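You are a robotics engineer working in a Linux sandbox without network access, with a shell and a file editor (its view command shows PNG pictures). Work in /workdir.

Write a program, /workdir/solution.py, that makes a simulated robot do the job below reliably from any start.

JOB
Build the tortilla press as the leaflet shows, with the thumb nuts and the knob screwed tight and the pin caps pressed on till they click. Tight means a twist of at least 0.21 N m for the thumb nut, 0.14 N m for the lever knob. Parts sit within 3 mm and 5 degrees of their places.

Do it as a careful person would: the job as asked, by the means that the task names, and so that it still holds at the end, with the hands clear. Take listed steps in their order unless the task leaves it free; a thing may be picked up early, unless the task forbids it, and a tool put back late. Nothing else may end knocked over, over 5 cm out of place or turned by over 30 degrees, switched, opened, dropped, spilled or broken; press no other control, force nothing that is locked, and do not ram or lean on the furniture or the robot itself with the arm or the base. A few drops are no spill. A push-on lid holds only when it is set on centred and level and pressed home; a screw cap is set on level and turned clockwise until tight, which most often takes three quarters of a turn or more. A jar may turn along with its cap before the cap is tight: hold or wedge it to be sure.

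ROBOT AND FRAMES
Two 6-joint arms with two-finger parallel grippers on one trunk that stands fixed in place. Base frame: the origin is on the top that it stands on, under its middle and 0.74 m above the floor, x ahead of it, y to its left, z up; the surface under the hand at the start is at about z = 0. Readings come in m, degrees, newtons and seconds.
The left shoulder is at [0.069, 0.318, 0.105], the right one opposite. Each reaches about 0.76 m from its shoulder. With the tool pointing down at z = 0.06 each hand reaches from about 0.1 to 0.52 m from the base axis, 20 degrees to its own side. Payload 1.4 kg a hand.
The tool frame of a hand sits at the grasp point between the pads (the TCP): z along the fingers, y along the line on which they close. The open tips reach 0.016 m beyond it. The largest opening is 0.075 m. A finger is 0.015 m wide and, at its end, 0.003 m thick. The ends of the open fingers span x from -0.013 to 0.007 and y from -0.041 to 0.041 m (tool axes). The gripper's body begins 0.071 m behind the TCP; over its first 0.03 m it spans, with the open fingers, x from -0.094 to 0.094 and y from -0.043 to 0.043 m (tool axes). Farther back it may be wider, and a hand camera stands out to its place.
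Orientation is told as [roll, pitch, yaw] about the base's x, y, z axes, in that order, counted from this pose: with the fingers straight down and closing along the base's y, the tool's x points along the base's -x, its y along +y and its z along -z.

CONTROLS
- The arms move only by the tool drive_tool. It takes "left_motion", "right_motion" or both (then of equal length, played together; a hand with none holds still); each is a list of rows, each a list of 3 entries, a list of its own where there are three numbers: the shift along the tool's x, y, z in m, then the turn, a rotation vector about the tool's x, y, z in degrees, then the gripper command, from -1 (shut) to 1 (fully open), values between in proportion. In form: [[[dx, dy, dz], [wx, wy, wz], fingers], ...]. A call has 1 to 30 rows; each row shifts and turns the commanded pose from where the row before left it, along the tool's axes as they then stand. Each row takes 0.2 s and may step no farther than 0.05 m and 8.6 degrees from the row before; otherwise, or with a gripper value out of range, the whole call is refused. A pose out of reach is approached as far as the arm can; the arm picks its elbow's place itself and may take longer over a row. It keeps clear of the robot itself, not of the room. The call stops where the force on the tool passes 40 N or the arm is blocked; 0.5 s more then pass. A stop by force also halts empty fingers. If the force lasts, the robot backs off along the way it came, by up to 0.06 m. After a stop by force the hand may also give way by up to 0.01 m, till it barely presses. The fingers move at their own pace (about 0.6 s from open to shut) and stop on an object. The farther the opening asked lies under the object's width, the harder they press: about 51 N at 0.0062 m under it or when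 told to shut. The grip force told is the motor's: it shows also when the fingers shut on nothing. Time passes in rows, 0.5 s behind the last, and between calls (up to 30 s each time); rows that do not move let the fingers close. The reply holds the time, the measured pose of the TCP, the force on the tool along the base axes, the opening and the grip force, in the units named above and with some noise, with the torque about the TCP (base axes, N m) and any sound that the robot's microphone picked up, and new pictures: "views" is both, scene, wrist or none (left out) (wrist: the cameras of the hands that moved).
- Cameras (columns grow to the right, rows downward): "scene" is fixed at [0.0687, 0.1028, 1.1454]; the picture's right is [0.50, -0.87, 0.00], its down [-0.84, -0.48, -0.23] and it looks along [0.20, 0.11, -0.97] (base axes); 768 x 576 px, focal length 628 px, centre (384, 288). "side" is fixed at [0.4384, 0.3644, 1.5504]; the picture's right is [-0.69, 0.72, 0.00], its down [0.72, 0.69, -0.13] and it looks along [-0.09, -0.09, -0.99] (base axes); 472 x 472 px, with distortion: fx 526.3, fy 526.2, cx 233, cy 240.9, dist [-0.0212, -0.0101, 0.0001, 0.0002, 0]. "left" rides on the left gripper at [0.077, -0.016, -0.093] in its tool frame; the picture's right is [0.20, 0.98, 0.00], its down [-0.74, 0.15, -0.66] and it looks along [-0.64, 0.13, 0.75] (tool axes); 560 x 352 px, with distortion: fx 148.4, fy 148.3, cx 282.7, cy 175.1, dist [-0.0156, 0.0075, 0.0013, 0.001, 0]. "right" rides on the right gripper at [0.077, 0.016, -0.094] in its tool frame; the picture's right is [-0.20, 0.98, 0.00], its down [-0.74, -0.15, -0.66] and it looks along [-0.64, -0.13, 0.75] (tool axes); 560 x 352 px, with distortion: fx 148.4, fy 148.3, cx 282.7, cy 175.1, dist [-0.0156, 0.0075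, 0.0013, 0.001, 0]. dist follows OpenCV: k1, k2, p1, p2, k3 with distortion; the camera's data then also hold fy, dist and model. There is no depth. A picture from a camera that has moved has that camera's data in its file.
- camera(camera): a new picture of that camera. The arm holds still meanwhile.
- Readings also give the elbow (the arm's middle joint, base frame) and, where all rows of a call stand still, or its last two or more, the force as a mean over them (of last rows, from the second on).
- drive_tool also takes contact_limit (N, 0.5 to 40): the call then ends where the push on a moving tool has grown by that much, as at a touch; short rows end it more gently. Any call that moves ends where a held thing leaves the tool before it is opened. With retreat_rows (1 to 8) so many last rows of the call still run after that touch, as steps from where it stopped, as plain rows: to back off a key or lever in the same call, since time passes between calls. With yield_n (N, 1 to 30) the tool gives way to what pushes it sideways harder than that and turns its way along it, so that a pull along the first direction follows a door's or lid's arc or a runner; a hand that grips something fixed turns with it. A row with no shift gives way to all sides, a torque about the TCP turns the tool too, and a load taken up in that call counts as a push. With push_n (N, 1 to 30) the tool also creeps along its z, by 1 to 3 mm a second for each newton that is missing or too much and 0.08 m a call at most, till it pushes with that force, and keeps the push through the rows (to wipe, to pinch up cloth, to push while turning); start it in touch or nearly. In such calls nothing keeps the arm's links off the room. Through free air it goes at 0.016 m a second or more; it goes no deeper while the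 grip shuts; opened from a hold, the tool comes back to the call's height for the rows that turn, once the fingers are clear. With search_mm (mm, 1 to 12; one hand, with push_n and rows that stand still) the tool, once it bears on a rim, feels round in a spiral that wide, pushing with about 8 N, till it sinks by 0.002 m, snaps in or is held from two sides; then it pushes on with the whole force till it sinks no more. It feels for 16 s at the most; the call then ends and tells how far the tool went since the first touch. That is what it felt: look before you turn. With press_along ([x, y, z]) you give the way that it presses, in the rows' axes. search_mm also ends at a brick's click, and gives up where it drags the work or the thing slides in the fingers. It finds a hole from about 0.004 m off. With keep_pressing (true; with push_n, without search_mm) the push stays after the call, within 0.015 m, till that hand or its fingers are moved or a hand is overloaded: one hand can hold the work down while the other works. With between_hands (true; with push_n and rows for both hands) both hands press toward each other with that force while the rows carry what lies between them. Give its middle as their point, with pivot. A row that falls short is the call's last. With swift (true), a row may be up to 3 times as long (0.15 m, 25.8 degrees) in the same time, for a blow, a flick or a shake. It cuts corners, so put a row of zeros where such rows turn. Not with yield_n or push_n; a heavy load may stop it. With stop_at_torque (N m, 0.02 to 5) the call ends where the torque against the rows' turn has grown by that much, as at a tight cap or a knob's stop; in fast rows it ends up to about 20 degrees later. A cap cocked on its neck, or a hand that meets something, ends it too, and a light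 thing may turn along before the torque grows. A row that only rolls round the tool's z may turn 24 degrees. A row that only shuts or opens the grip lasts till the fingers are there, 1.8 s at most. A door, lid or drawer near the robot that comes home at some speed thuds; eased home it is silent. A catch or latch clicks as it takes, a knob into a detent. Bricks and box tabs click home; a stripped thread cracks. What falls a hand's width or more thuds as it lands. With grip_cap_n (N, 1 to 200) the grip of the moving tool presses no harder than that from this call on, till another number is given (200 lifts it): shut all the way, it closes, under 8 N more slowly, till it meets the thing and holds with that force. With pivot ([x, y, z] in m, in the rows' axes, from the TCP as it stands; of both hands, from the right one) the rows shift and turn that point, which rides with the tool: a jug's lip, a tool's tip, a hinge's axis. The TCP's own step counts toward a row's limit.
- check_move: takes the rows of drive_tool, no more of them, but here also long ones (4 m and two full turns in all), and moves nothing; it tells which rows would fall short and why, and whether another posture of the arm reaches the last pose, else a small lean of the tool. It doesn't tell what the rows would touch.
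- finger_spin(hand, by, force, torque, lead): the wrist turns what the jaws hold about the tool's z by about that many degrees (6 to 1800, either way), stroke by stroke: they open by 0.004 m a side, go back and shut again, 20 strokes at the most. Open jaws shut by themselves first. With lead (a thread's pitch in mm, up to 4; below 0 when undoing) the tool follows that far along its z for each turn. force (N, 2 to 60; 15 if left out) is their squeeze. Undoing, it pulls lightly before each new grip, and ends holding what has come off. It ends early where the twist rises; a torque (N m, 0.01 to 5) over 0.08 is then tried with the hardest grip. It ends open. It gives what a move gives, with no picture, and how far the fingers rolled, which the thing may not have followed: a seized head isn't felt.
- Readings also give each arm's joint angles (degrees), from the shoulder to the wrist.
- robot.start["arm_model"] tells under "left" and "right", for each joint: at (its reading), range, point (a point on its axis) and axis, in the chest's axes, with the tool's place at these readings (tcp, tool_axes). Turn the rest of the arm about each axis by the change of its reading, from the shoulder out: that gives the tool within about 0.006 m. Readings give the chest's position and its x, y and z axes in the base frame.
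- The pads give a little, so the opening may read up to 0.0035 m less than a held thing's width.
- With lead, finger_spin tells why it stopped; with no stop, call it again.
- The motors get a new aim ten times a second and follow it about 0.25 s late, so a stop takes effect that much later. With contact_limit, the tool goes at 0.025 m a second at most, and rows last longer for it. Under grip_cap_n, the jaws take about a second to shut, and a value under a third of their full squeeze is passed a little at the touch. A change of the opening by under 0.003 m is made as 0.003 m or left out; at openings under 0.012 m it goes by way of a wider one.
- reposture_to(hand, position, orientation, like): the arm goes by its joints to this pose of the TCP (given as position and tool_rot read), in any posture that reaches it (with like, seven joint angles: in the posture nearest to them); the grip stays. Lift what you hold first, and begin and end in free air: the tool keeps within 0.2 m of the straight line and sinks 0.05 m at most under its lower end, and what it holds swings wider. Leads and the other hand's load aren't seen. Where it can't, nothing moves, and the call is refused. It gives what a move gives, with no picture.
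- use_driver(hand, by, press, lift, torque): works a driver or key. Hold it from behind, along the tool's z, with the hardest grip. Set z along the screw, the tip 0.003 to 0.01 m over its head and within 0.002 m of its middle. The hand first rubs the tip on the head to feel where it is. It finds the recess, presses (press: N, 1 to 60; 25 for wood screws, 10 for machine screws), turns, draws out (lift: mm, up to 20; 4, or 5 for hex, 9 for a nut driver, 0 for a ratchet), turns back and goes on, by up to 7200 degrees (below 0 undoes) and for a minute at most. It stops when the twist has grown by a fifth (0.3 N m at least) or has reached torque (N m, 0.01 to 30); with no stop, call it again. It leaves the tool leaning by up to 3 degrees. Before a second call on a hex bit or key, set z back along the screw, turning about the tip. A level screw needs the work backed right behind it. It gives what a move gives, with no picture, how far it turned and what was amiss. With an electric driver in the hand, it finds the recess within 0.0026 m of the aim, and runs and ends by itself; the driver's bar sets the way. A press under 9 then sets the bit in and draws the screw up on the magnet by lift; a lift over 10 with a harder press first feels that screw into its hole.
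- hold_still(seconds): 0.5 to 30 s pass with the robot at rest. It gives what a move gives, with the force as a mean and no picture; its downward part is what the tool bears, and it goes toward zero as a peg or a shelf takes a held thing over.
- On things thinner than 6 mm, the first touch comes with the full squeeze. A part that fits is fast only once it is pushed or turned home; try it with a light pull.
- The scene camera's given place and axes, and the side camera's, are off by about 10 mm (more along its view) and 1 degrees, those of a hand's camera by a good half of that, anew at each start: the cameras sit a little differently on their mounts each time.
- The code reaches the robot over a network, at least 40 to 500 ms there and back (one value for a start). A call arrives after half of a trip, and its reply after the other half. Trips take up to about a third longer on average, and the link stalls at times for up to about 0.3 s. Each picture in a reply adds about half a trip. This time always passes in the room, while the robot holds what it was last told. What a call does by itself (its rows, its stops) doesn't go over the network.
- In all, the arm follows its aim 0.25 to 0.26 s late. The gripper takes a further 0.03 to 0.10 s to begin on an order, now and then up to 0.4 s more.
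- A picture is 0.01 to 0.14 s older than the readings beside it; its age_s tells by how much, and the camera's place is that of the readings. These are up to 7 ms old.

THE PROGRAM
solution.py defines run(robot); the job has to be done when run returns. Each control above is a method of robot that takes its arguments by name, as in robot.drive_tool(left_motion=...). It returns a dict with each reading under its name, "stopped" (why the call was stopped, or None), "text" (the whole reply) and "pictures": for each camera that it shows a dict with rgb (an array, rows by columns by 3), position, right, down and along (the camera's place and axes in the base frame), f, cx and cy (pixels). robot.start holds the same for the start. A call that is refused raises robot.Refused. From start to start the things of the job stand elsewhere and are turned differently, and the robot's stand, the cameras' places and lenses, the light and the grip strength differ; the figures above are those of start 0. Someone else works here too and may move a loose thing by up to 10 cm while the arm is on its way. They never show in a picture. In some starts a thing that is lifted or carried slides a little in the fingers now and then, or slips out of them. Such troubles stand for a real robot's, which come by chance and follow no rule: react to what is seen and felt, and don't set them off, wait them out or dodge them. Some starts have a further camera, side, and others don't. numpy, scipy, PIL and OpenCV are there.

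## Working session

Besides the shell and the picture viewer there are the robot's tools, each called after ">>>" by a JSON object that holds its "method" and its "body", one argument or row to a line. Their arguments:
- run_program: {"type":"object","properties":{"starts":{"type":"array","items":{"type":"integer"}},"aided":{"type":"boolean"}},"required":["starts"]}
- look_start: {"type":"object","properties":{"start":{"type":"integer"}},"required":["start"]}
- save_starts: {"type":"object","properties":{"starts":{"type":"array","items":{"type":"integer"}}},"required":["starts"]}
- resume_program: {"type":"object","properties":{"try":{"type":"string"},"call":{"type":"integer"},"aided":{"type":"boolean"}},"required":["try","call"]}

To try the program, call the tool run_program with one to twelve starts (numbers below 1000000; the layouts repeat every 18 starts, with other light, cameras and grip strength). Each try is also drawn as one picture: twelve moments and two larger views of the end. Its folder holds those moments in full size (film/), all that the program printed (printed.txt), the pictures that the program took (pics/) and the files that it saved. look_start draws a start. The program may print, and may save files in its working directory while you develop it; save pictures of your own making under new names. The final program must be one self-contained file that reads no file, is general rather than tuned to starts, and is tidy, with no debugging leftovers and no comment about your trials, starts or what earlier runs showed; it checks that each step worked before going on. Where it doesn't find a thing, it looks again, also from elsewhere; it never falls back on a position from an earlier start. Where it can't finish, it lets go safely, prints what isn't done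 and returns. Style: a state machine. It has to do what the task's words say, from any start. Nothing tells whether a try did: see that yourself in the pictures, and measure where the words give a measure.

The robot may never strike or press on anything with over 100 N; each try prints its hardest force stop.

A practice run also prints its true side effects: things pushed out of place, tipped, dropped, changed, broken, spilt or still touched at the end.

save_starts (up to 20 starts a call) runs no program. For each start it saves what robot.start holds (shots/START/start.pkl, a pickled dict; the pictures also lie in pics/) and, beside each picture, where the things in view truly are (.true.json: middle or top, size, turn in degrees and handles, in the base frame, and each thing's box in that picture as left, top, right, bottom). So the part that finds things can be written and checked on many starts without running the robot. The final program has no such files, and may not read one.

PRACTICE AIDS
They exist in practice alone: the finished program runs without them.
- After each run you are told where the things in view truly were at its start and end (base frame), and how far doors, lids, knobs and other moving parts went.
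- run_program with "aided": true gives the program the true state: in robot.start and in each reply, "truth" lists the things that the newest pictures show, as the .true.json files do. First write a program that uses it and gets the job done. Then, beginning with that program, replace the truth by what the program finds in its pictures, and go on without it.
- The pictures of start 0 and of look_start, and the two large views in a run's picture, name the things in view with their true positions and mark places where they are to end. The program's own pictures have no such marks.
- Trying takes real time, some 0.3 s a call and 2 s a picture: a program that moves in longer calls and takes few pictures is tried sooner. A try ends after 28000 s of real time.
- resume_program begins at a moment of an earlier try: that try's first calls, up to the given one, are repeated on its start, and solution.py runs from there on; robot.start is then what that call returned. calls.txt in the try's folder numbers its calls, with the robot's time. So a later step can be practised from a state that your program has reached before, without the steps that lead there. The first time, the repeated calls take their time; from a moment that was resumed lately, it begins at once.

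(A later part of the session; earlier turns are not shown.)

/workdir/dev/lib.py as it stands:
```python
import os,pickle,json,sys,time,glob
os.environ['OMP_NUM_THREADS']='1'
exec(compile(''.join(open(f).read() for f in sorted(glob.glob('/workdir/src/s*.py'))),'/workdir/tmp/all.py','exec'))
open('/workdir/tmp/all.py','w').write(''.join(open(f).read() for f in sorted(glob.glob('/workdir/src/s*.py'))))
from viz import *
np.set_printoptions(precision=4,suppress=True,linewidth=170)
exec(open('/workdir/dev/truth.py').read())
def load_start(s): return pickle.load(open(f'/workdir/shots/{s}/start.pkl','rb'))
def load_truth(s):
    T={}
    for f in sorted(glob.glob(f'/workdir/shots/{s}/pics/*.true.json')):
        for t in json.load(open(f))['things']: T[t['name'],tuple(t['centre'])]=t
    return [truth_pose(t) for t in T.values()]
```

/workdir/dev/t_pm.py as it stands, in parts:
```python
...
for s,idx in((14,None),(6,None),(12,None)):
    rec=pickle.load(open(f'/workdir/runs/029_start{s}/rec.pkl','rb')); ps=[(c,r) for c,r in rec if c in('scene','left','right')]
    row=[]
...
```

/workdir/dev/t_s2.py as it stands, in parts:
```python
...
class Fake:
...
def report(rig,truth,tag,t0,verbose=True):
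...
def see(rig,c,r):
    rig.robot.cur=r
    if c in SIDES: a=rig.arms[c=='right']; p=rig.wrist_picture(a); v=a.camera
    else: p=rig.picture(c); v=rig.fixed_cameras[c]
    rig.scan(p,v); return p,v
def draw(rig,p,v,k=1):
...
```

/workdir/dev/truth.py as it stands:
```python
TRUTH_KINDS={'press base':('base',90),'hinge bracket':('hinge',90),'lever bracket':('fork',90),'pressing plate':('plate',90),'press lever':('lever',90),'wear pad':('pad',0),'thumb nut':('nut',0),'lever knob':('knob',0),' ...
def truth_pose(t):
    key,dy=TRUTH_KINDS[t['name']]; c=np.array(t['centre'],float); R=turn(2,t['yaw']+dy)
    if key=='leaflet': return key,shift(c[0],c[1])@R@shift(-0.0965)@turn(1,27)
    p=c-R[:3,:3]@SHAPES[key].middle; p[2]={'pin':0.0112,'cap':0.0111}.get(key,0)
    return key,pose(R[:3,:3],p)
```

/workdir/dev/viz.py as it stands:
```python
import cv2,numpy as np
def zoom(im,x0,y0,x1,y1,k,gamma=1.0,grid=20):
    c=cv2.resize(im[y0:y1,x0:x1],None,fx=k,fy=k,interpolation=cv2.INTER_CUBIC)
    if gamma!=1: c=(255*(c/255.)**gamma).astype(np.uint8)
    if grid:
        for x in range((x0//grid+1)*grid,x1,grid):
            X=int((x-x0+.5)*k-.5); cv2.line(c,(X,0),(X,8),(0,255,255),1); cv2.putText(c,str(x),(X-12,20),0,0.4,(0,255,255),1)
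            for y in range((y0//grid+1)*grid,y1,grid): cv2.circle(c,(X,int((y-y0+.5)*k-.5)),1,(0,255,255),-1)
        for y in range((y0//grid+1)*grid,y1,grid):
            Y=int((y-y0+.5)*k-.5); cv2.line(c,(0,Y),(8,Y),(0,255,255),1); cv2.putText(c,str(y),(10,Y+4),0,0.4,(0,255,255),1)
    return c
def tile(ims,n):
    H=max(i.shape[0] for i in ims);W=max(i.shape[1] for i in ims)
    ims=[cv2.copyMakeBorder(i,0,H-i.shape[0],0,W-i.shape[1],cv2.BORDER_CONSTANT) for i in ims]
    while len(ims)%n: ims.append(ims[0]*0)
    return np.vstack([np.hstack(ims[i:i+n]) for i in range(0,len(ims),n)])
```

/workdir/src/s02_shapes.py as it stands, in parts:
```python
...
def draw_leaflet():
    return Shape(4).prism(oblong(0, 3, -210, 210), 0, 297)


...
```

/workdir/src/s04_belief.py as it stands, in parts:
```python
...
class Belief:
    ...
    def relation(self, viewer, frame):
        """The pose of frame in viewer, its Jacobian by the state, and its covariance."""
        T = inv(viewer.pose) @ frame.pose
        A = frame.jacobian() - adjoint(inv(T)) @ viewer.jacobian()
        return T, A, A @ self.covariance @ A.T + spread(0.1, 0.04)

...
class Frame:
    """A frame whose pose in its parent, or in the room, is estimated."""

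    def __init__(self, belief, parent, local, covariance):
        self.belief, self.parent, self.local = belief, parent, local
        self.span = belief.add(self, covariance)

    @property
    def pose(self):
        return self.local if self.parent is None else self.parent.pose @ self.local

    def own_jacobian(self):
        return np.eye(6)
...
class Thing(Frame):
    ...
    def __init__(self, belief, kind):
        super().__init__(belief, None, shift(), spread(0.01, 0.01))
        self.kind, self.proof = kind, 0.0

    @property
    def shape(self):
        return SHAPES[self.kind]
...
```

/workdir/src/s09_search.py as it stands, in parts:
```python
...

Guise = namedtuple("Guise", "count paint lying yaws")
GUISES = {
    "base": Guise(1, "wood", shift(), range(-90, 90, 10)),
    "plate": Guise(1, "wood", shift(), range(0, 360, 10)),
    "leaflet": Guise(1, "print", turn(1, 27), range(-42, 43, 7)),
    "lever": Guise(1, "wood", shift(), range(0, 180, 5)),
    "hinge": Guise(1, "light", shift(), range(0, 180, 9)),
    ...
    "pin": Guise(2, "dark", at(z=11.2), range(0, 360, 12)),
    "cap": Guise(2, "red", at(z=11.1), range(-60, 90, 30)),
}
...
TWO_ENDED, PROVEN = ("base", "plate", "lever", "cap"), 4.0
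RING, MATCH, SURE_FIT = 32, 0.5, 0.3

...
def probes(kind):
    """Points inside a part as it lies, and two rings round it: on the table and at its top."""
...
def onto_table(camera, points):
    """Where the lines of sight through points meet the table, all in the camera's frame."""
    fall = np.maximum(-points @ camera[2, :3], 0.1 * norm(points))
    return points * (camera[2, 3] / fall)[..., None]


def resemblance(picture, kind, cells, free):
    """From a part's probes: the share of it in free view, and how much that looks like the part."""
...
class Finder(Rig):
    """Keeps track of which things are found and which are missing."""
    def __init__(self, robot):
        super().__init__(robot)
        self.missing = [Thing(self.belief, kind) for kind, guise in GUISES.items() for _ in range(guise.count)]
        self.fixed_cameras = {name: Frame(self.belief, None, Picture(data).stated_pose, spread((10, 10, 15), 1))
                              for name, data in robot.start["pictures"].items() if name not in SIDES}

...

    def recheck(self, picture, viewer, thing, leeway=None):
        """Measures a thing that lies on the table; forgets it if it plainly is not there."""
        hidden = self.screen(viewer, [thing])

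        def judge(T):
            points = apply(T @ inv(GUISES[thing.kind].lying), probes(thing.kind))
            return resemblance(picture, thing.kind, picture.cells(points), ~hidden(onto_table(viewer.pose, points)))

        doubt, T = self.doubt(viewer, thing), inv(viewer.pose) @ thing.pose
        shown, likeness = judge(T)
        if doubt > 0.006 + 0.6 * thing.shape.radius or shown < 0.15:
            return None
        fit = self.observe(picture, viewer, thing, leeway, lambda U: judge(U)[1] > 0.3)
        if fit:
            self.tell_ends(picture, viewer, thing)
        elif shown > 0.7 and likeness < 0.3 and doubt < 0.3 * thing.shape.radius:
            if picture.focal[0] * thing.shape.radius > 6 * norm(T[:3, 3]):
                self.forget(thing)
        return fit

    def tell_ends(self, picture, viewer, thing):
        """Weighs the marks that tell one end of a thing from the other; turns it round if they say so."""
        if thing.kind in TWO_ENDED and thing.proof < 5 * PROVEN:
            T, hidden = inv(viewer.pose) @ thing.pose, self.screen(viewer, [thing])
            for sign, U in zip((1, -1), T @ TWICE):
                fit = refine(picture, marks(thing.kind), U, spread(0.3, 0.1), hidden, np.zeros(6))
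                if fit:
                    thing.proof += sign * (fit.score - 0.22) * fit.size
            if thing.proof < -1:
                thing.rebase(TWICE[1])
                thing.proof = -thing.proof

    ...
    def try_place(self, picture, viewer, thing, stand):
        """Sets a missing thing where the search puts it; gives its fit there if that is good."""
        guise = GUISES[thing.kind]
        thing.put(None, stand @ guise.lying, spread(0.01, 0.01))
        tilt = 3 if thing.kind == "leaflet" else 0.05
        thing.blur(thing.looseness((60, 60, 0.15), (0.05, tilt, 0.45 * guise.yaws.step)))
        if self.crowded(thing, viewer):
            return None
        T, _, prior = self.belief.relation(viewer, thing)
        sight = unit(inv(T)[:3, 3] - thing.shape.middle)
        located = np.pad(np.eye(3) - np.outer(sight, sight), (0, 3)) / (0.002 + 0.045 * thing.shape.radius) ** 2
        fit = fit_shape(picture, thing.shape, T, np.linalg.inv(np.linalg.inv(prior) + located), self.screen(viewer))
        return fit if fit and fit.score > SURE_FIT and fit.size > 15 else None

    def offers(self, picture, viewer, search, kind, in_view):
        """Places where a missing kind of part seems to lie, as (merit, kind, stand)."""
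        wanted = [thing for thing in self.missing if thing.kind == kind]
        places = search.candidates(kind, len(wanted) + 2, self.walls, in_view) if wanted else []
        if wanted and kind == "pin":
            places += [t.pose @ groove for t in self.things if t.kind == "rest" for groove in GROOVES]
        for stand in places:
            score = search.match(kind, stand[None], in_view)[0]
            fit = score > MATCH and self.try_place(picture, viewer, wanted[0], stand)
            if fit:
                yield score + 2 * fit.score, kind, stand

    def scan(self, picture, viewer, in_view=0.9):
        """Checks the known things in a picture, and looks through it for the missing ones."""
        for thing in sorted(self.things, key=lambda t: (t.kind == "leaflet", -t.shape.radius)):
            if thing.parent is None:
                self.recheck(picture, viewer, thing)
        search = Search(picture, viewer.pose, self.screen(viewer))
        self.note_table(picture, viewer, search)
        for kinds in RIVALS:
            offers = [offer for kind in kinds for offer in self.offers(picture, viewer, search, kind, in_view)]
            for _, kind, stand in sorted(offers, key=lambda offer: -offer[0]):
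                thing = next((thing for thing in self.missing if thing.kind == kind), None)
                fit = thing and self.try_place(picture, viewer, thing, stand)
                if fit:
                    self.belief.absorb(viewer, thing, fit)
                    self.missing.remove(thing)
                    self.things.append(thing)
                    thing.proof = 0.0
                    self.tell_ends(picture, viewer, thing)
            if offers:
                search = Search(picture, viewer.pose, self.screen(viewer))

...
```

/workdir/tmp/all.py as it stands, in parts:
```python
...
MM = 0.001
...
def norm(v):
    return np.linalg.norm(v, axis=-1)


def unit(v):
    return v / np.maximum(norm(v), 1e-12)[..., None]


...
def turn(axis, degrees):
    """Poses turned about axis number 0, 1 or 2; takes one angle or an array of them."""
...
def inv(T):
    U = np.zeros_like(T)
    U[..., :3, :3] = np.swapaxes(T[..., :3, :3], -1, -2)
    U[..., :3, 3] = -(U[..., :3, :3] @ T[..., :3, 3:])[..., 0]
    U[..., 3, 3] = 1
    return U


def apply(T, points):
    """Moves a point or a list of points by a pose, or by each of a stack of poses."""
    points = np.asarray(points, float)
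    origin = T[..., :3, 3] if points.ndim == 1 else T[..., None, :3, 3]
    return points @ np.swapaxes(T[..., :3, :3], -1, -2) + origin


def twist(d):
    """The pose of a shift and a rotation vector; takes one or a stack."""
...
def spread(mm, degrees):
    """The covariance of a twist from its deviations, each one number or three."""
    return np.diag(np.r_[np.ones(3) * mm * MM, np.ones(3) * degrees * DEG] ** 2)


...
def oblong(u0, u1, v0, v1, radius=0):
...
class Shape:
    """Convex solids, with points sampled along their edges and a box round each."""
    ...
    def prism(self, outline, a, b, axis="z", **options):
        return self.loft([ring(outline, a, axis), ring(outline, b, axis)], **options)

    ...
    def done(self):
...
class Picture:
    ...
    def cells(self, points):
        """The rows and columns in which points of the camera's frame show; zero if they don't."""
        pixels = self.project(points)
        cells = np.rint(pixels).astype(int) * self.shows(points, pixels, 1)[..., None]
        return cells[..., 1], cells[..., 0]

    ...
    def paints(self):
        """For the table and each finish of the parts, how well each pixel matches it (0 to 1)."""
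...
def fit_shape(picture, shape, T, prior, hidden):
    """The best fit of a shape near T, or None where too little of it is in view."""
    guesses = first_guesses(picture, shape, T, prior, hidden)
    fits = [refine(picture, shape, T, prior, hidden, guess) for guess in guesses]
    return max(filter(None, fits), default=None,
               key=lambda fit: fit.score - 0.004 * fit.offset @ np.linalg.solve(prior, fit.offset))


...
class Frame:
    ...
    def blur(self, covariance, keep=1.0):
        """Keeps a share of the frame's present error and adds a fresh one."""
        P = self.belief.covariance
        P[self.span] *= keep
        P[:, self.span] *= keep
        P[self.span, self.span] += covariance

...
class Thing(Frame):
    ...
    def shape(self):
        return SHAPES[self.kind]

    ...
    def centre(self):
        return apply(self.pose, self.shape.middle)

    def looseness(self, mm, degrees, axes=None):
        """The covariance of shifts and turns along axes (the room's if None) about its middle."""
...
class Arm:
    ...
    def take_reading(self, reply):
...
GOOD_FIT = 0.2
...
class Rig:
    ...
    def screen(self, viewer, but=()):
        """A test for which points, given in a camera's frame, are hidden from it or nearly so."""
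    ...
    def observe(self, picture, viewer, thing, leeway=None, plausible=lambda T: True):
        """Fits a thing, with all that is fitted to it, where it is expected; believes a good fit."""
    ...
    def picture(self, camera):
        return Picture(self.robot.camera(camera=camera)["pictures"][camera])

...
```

```bash
cd /workdir; export OMP_NUM_THREADS=1; python - <<'E'
import re
def sub(f,a,b):
    s=open(f).read(); assert a in s,(f,a); open(f,'w').write(s.replace(a,b))
f='src/s09_search.py'
sub(f,'"count paint lying yaws"','"count paint lying yaws bar"')
s=open(f).read()
for k,b in dict(base=2.0,plate=1.85,leaflet=1.9,lever=1.85,hinge=1.85,fork=1.7,rest=1.6,pad=2.0,knob=1.9,nut=1.8,pin=1.35,cap=1.4).items():
    s=re.sub(r'("%s": Guise\(.*\))\),'%k,r'\1, %s),'%b,s)
open(f,'w').write(s)
sub(f,'turn(1, 27)','turn(1, 31)')
sub(f,'range(-60, 90, 30)','range(-60, 90, 60)')
sub(f,'RING, MATCH, SURE_FIT = 32, 0.5, 0.3','RING, MATCH = 32, 0.5')
sub(f,'''Guise = namedtuple(''','''# A sighting counts when its likeness in colour plus twice its edge score reaches the bar.
Guise = namedtuple(''')
sub(f,'tilt = 3 if','tilt = 1.5 if')
sub(f,'''        """Sets a missing thing where the search puts it; gives its fit there if that is good."""''','''        """Sets a missing thing where the search puts it, and gives its fit there."""''')
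sub(f,'fit if fit and fit.score > SURE_FIT and fit.size > 15 else None','fit if fit and fit.score > GOOD_FIT and fit.size > 15 else None')
sub(f,'''search, kind, in_view):
        """Places where a missing kind of part seems to lie, as (merit, kind, stand)."""
        wanted = [thing for thing in self.missing if thing.kind == kind]
''','''search, kind, leniency):
        """Places where a missing kind of part seems to lie, as (merit, kind, stand)."""
        wanted, in_view = [thing for thing in self.missing if thing.kind == kind], 0.9 - leniency
''')
sub(f,'''            if fit:
                yield score + 2 * fit.score, kind, stand''','''            if fit and score + 2 * fit.score > GUISES[kind].bar - leniency:
                yield score + 2 * fit.score - GUISES[kind].bar, kind, stand''')
sub(f,'def scan(self, picture, viewer, in_view=0.9):','def scan(self, picture, viewer, leniency=0.0):')
sub(f,'search, kind, in_view)]','search, kind, leniency)]')
sub(f,'''                self.recheck(picture, viewer, thing)
''','''                self.recheck(picture, viewer, thing, bar=GUISES[thing.kind].bar - leniency - 0.45)
''')
sub(f,'def recheck(self, picture, viewer, thing, leeway=None):','def recheck(self, picture, viewer, thing, leeway=None, bar=0.3):')
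sub(f,'''            self.tell_ends(picture, viewer, thing)
        elif shown > 0.7 and likeness < 0.3 and doubt < 0.3 * thing.shape.radius:
            if picture.focal[0] * thing.shape.radius > 6 * norm(T[:3, 3]):
                self.forget(thing)
        return fit
''','''            self.tell_ends(picture, viewer, thing)
            T = inv(viewer.pose) @ thing.pose
        shown, likeness = judge(T)
        plain = picture.focal[0] * np.median(thing.shape.high - thing.shape.low) > 8 * norm(T[:3, 3])
        if plain and shown > 0.55 + bar / 5 and (fit or doubt < 0.3 * thing.shape.radius):
            if likeness + 2 * (fit.score if fit else min(likeness, GOOD_FIT)) < bar:
                self.forget(thing)
                return None
        return fit
''')
sub(f,'''        shown, likeness = judge(T)
        if doubt > 0.006 + 0.6 * thing.shape.radius or shown < 0.15:''','''        if doubt > 0.006 + 0.6 * thing.shape.radius or judge(T)[0] < 0.15:''')
sub(f,'leeway=None, bar=0.3)','leeway=None, bar=0.6)')
E
cd dev; sed -i "s/turn(1,27)/turn(1,31)/; s/shift(-0.0965)/shift(-0.078)/" truth.py x0.py
cat > t_s4.py <<'E'
from t_s2 import *
_f=Finder.forget
def forget(self,t): print('     forget',t.kind,(t.centre[:2]/MM).round(),self.tag); _f(self,t)
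Finder.forget=forget
for s in map(int,sys.argv[1:]):
    rec=pickle.load(open(f'/workdir/runs/029_start{s}/rec.pkl','rb')); st=rec[0][1]; rig=Finder(Fake(st)); truth=load_truth(s); t0=time.time(); rig.tag='start'
    for c in('scene','side','left','right'):
        if c in st['pictures']: see(rig,c,st)
    report(rig,truth,f'{s} start',t0,False)
    for i,(c,r) in enumerate(rec[1:]):
        rig.tag=f'{i}{c}'
        if c=='move':
            for a in rig.arms: a.take_reading(r)
        else:
            p,v=see(rig,c,r); cv2.imwrite(f'/workdir/tmp/r{s}_{i}.png',draw(rig,p,v))
    report(rig,truth,f'{s} end',t0)
E
(python t_s4.py 2 4 6 > ../tmp/o1.txt 2>&1 &  python t_s4.py 8 12 15 > ../tmp/o2.txt 2>&1; wait); cat ../tmp/o1.txt ../tmp/o2.txt
```

```text
2 start 6s missing  | leaflet@[247, -12],1,31 walls [735, 830, 563] base y 164
     forget cap [450.  19.] 5side
     forget hinge [164. 394.] 11right
     forget nut [ 88. 145.] 11right
     forget leaflet [630. 151.] 32scene
     forget cap [450.  19.] 33side
2 end 19s missing cap | plate:-0/p46 lever:0/p23 base:-1/p27 cap:-1/p5 leaflet@[247, -14],0,31 walls [740, 845, 563] base y 164
     forget nut [ 510. -248.] start
4 start 10s missing plate hinge | leaflet@[242, -17],1,32 walls [719, 738, 629] base y 55
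     forget nut [ 393. -144.] 8right
     forget hinge [218. 420.] 11right
     forget leaflet [605.  38.] 18scene
     forget knob [ 454. -113.] 21left
     forget fork [ 154. -184.] 28right
4 end 26s missing  | base:0/p23 cap:-1/p10 cap:-2/p11 lever:0/p22 plate:1/p67 leaflet@[239, -18],1,32 walls [730, 755, 636] base y 55
     forget nut [423. 129.] start
6 start 10s missing base plate | leaflet@[247, 29],-0,32 FALSE pin@[316. 213.] walls [700, 663, 713] base y -45
     forget rest [337. 146.] 4scene
     forget pin [370. 156.] 4scene
     forget pin [315. 212.] 4scene
     forget nut [313. 307.] 4scene
     forget nut [439. 131.] 4scene
     forget nut [ 431. -231.] 5side
     forget nut [427. 130.] 8right
     forget plate [521. 399.] 13left
     forget hinge [ 78. 139.] 13left
     forget rest [323. 149.] 13left
     forget pin [294. 161.] 13left
     forget pin [354. 158.] 13left
     forget nut [310. 304.] 13left
     forget nut [ 545. -415.] 17right
     forget plate [536. 395.] 18scene
     forget hinge [ 88. 141.] 18scene
     forget rest [334. 148.] 18scene
     forget pin [367. 156.] 18scene
     forget pin [307. 160.] 18scene
     forget nut [324. 302.] 18scene
     forget nut [ 432. -233.] 18scene
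     forget nut [433. 128.] 18scene
     forget plate [520. 399.] 21left
     forget pin [294. 161.] 21left
     forget pin [354. 158.] 21left
     forget nut [428. 129.] 21left
     forget nut [311. 306.] 21left
     forget fork [ 324. -292.] 24left
     forget pad [ 188. -237.] 24left
     forget nut [ 433. -231.] 24left
     forget cap [ 387. -168.] 24left
     forget cap [ 273. -202.] 24left
     forget base [347. -32.] 27left
     forget rest [323. 149.] 27left
     forget hinge [ 85. 141.] 32scene
     forget rest [330. 150.] 32scene
     forget pin [300. 163.] 32scene
     forget pin [359. 160.] 32scene
     forget nut [317. 305.] 32scene
     forget nut [433. 132.] 32scene
     forget cap [ 388. -174.] 32scene
     forget cap [ 276. -208.] 32scene
     forget nut [ 434. -231.] 33side
6 end 31s missing nut | leaflet@[243, 32],1,32 lever:1/p21 base:1/p2 plate:1/p28 cap:0/p0 cap:-6/p0 walls [718, 663, 731] base y -45
8 start 6s missing base | leaflet@[276, 7],0,31 walls [729, 950, 432] base y 255
     forget nut [457.  52.] 3right
     forget hinge [259. 551.] 11right
     forget nut [497. 434.] 16left
     forget nut [456.  55.] 21left
     forget pad [ 435. -162.] 25right
     forget nut [288.  33.] 25right
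     forget nut [282.  47.] 27left
     forget pad [ 434. -150.] 32scene
8 end 17s missing  | plate:-0/p42 leaflet@[276, 14],-0,32 lever:-0/p20 cap:-1/p5 cap:179/p1 base:-0/p34 walls [738, 962, 432] base y 255
     forget nut [91. 74.] start
12 start 7s missing plate hinge nut | leaflet@[269, -38],-5,31 walls [717, 646, 730] base y -45
     forget nut [86. 64.] 5side
     forget nut [ 254. -205.] 8right
     forget hinge [224. 350.] 11right
     forget nut [168. 201.] 13left
     forget nut [86. 63.] 19side
     forget fork [ 434. -541.] 24left
     forget nut [ 254. -204.] 30left
     forget hinge [224. 351.] 32scene
12 end 20s missing  | base:-0/p27 lever:-1/p6 leaflet@[264, -34],-3,32 cap:-1/p4 cap:-1/p-0 plate:-1/p34 walls [733, 651, 743] base y -45
     forget nut [ 439. -196.] start
15 start 9s missing plate lever hinge fork | leaflet@[267, 23],-0,32 walls [660, 696, 659] base y -23
     forget nut [387. 152.] 3right
     forget fork [ 440. -282.] 5side
     forget hinge [171. 323.] 7left
     forget nut [ 323. -261.] 8right
     forget fork [ 441. -282.] 19side
     forget nut [387. 152.] 27left
     forget fork [ 440. -282.] 33side
15 end 29s missing fork | base:-0/p24 leaflet@[268, 26],-0,32 cap:0/p0 cap:-1/p2 plate:0/p54 lever:0/p17 walls [673, 698, 690] base y -23
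```

```bash
cd /workdir/dev; python - <<'E'
from viz import *
cv2.imwrite('/workdir/tmp/a.png',tile([cv2.imread(f'/workdir/tmp/r{s}.png') for s in ('4_11','4_8','4_21','4_28','6_2','6_3','8_21','8_25','15_7')],3))
E
```

```text
(no output)
```

View /workdir/tmp/a.png

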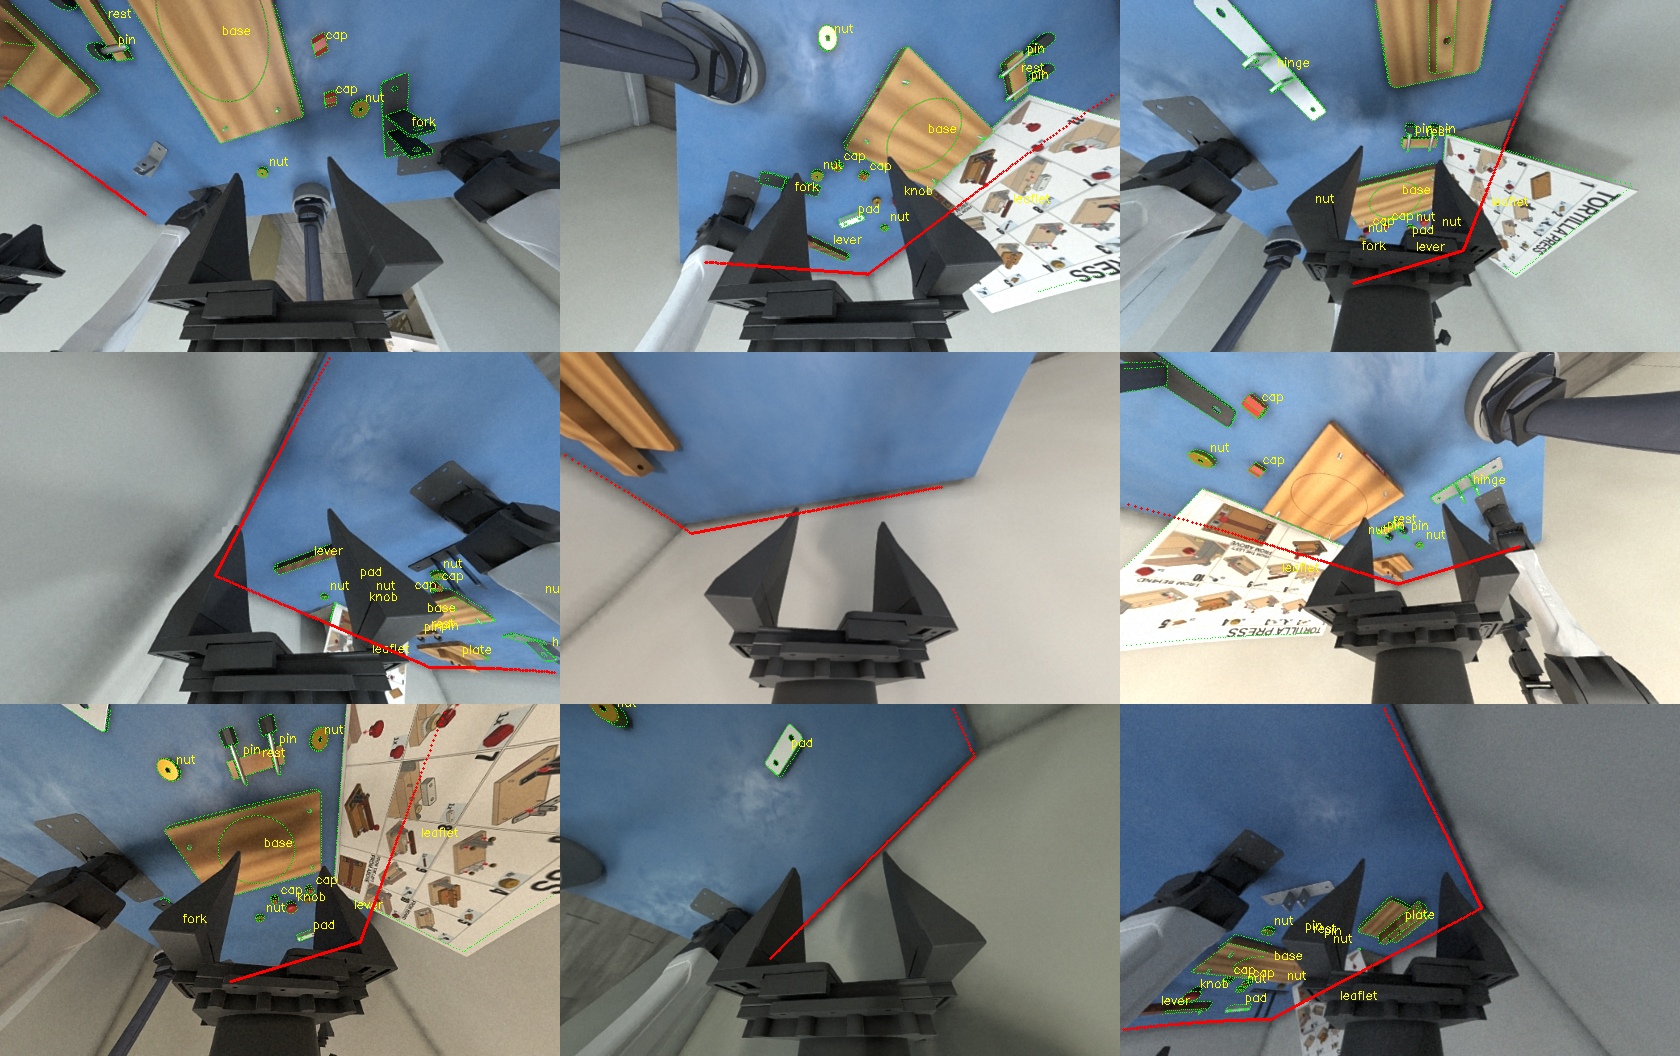

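```bash
cd /workdir; export OMP_NUM_THREADS=1; python - <<'E'
import re
def sub(f,a,b):
    s=open(f).read(); assert a in s,(f,a); open(f,'w').write(s.replace(a,b))
f='src/s09_search.py'
s=open(f).read(); a=s.index('    def recheck('); b=s.index('    def tell_ends(')
s=s[:a]+'''    def recheck(self, picture, viewer, thing, leeway=None):
        """Measures a thing that lies on the table; forgets it if it plainly is not there."""
        hidden, guise = self.screen(viewer, [thing]), GUISES[thing.kind]

        def probe(T):
            points = apply(T @ inv(guise.lying), probes(thing.kind))
            return picture.cells(points), ~hidden(onto_table(viewer.pose, points))

        T = inv(viewer.pose) @ thing.pose
        doubt = self.doubt(viewer, thing) / thing.shape.radius
        (rows, columns), free = probe(T)
        shown = (free & (rows > 0))[2 * RING:]
        if doubt > 0.6 + 0.006 / thing.shape.radius or shown.mean() < 0.15:
            return None
        fit = self.observe(picture, viewer, thing, leeway,
                           lambda U: doubt < 0.2 or resemblance(picture, thing.kind, *probe(U))[1] > 0.3)
        sight = viewer.pose[:3, 3] - thing.centre
        pixels = picture.focal[0] * np.median(thing.shape.high - thing.shape.low) / norm(sight)
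        if doubt < 0.3 and pixels > 8 and not (fit and 1.3 + 2 * fit.score > guise.bar):
            bare = (picture.paints["table"][rows, columns][2 * RING:] * shown).mean() > 0.55
            if bare or (shown.mean() > 0.85 and norm(sight) < 0.25 and unit(sight)[2] > 0.7):
                self.forget(thing)
                return None
        if fit:
            self.tell_ends(picture, viewer, thing)
        return fit

'''+s[b:]
open(f,'w').write(s)
sub(f,', bar=GUISES[thing.kind].bar - leniency - 0.45)',')')
sub('src/s04_belief.py','A @ self.covariance @ A.T + spread(0.1, 0.04)','A @ self.covariance @ A.T + frame.roughness')
sub('src/s04_belief.py','''    """A frame whose pose in its parent, or in the room, is estimated."""
''','''    """A frame whose pose in its parent, or in the room, is estimated."""

    roughness = spread(0.1, 0.04)
''')
sub('src/s04_belief.py','''        self.kind, self.proof = kind, 0.0
''','''        self.kind, self.proof = kind, 0.0
        if kind == "leaflet":
            self.roughness = spread(4, 1)
''')
E
cd dev; cat > t_l2.py <<'E'
from t_s2 import *
import lib
views=[]
for s in (4,8,15):
    rec=pickle.load(open(f'/workdir/runs/029_start{s}/rec.pkl','rb')); st=rec[0][1]; rig=Finder(Fake(st)); V=[]
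    for c in('scene','side','left','right'):
        if c in st['pictures']: see(rig,c,st)
    for i,(c,r) in enumerate(rec[1:]):
        if c=='move':
            for a in rig.arms: a.take_reading(r)
        else:
            p,v=see(rig,c,r); lf=[t for t in rig.things if t.kind=='leaflet'][0]
            if i>6: V.append((p,inv(v.pose),rig.screen(v,[lf])))
    views.append((lf.pose,V))
for h,w in((297,210),(305,210),(310,210),(315,210),(305,214),(310,214),(320,214)):
    shape=Shape(4).prism(oblong(0,3,-w,w),0,h).done(); out=[]
    for T,V in views:
        o=[]
        for p,into,hid in V:
            f=fit_shape(p,shape,into@T,spread((6,4,1),(0.1,2.5,1)),hid)
            if f and f.size>200 and f.score>0.4: U=T@twist(f.offset); o.append((f.score,np.degrees(np.arctan2(U[0,2],U[2,2])),U[0,3]/MM))
        o=np.array(o); out.append((len(o),o.mean(0).round(2).tolist(),o.std(0)[1:].round(1).tolist()))
    print(h,w,out)
E
python t_l2.py
```

```text
297 210 [(7, [0.65, 29.65, 525.64], [1.1, 2.5]), (7, [0.69, 29.7, 549.18], [1.5, 2.1]), (8, [0.66, 30.33, 492.84], [1.1, 1.5])]
305 210 [(7, [0.72, 29.74, 528.47], [0.3, 1.6]), (7, [0.74, 29.81, 549.85], [0.8, 1.7]), (8, [0.69, 30.12, 494.18], [1.2, 1.7])]
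310 210 [(7, [0.71, 30.26, 530.66], [0.8, 6.4]), (7, [0.74, 29.55, 550.58], [1.7, 2.0]), (8, [0.67, 29.77, 496.95], [1.8, 4.0])]
315 210 [(6, [0.72, 29.95, 532.97], [1.4, 5.6]), (7, [0.71, 29.28, 551.13], [2.6, 2.5]), (8, [0.65, 29.54, 498.4], [2.7, 4.6])]
305 214 [(7, [0.71, 30.16, 531.03], [0.5, 2.7]), (7, [0.67, 29.97, 551.89], [0.4, 2.8]), (8, [0.67, 29.68, 497.44], [0.3, 2.9])]
310 214 [(7, [0.69, 30.22, 533.97], [0.9, 4.7]), (7, [0.65, 29.41, 551.7], [1.4, 2.6]), (8, [0.64, 29.52, 497.2], [1.5, 2.6])]
320 214 [(6, [0.66, 30.76, 534.65], [2.6, 5.8]), (7, [0.62, 31.75, 551.87], [2.3, 2.7]), (8, [0.59, 31.84, 498.72], [2.5, 4.9])]
```

```bash
cd /workdir; python - <<'E'
def sub(f,a,b):
    s=open(f).read(); assert a in s,(f,a); open(f,'w').write(s.replace(a,b))
sub('src/s02_shapes.py','oblong(0, 3, -210, 210), 0, 297)','oblong(0, 3, -211, 211), 0, 305)')
sub('src/s09_search.py','turn(1, 31)','turn(1, 30)')
sub('src/s09_search.py','''        tilt = 1.5 if thing.kind == "leaflet" else 0.05
        thing.blur(thing.looseness((60, 60, 0.15), (0.05, tilt, 0.45 * guise.yaws.step)))''','''        thing.blur(thing.looseness((60, 60, 0.15), (0.05, 0.05, 0.45 * guise.yaws.step)))''')
E
sed -i "s/turn(1,31)/turn(1,30)/" dev/truth.py dev/x0.py; cat dev/t_pair.py; cat dev/x12.py | head -60
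```

```text
from lib import *
class FR:
    def __init__(s,st): s.start=st
def world(s):
    rig=Hands(FR(load_start(s)))
    for k,T in load_truth(s): rig.things.append(Thing(rig.belief,k,T,spread(1,1)))
    return rig
def fit_upto(rig,name):
    fitted={'base':next(t for t in rig.things if t.kind=='base')}
    for st in LEAFLET:
        if st.name==name: return fitted,st
        t=next((t for t in rig.things if t.kind==st.kind and t not in fitted.values()),None)
        if t is None: t=Thing(rig.belief,st.kind,np.eye(4),spread(1,1)); rig.things.append(t)
        t.local=fitted[st.anchor].pose@st.seat; fitted[st.name]=t
def options(rig,arm,T,grips,rolls,width,way,dist,without=()):
    sp=rig.space(arm,width+NARROW,without=without); sp.other=None
    poses=((T@rolls)[:,None]@np.array([g.pose for g in grips])).reshape(-1,4,4)
    c=sp.rate(poses,way if way is not None else -poses[:,:3,2],dist); i=np.flatnonzero(np.isfinite(c))
    return poses[i],c[i],i
def give(arm,q,way):
    aim=q+joint_torques(q,[(6,PINCH,way*18)])*(1/NM_PER_DEGREE+SAG_PER_NM)
    return norm(chain(aim)[-1][:,:3,3]-chain(q)[-1][:,:3,3]),arm.slack(aim)
if __name__=='__main__':
  for s in range(18):
    out=''
    for name in('hinge cap','lever cap'):
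        rig=world(s); L_,R_=rig.arms; f,st=fit_upto(rig,name); pin=f[name[:-3]+'pin']; way=f['base'].pose[:3,1]
        H,hc,hi=options(rig,L_,pin.pose,both_ways((0,10.5,0),range(-90,91,15),10.5,yaw=90),ANY_ROLL,.0214,None,(0,.004,.015,.03),[pin])
        C,cc,ci=options(rig,R_,f[st.anchor].pose@st.seat,HANDLING['cap'].grips,ANY_ROLL,.0219,-way,(0,.004,.01,.02))
        ins=[len(options(rig,a,pin.pose,HANDLING['pin'].grips,ANY_ROLL,.0214,way,(0,.004,.03,.058),[pin])[1]) for a in rig.arms]
        best=None
        if len(H) and len(C):
            qh,qc=L_.solve(H),R_.solve(C); gh,sh=give(L_,qh,-way); gc,sc=give(R_,qc,way)
            bh,rh=L_.balls(qh,.028); bc,rc=R_.balls(qc,.028)
            G=np.array([ball_clearance(bc,rc,b,rh) for b in bh])
            tot=(hc+gh/0.1+5*(sh<0))[:,None]+cc+gc/0.1+5*(sc<0)+3*(1-np.minimum(G/0.02,1))**2+np.where(G<0.003,np.inf,0)
            a,b=np.unravel_index(tot.argmin(),tot.shape)
            best=f"cost {tot[a,b]:.1f} gap {G[a,b]/MM:.0f} give {gh[a]/MM:.0f},{gc[b]/MM:.0f} hold lean {hi[a]%13*15-90} roll {hi[a]//26*15} cap lean {ci[b]%9*9-36} roll {ci[b]//18*15}"
        out+=f" | ins {ins} H{len(H)} C{len(C)} {best}"
    b=f['base'].pose; print(s,b[:2,3].round(2),round(heading(b)),'LF' if any(t.kind=='leaflet' for t in rig.things) else '--',out,flush=True)
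def run(robot):
    rig=restore(robot); left,right=rig.arms; base=rig.fitted['base']
    try: r=fetch(rig,'lever cap',[right],park=False)
    except Trouble:
        t=next(t for t in DEV['truth'] if t['name']=='pin cap' and t['centre'][2]<0.02); c=loose(rig,'cap')[0]
        c.put(None,truth_pose(t)[1],spread(.01,.01)); c.blur(c.looseness((2,2,.15),(.05,.05,1)))
        r=fetch(rig,'lever cap',[right],park=False)
    arm,cap,anchor,seat,hover=r
    rig.align(arm,anchor,hover,0.7*MM,base); way=anchor.pose[:3,1]
    L('SHORT',rig.shove(arm,rig.holding_at(arm,anchor.pose@seat),way,1.6)/MM); truth_report(rig,'pin','cap')
    L('SNAP',rig.press_together({right:way,left:-way})); truth_report(rig,'pin','cap')
    for a in rig.arms:
        rig.let_go(a,base); rig.slide(a,raised(a.hand.pose,0.03))
    truth_report(rig,'pin','cap'); checkpoint(rig,rig,'lever cap on')
    arm,knob,anchor,seat=set_down(rig,'knob',over=-0.003); rig.job=(arm,knob,anchor,seat); checkpoint(rig,rig,'knob on')
    space=rig.space(arm,0.035+WIDE,carrying=False); how=HANDLING['knob']
    grip=inv(knob.local); grip=turn(2,-heading(grip@DOWN))@grip
    k=np.argmin([apart(g.pose,grip)[1] for g in how.grips]); sweep=rate_strokes(space,'knob',anchor.pose@seat,0.016)[2][k]; L('GRIP',mmdeg(grip),mmdeg(how.grips[k].pose),sweep)
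    axis=anchor.pose@seat; axis=axis@turn(2,heading(inv(axis)@arm.hand.pose@inv(how.grips[k].pose)))
    L('TURNED',rig.screw(arm,axis,how.grips[k].pose,min(sweep,180),0.2)); checkpoint(rig,rig,'knob tight')
```

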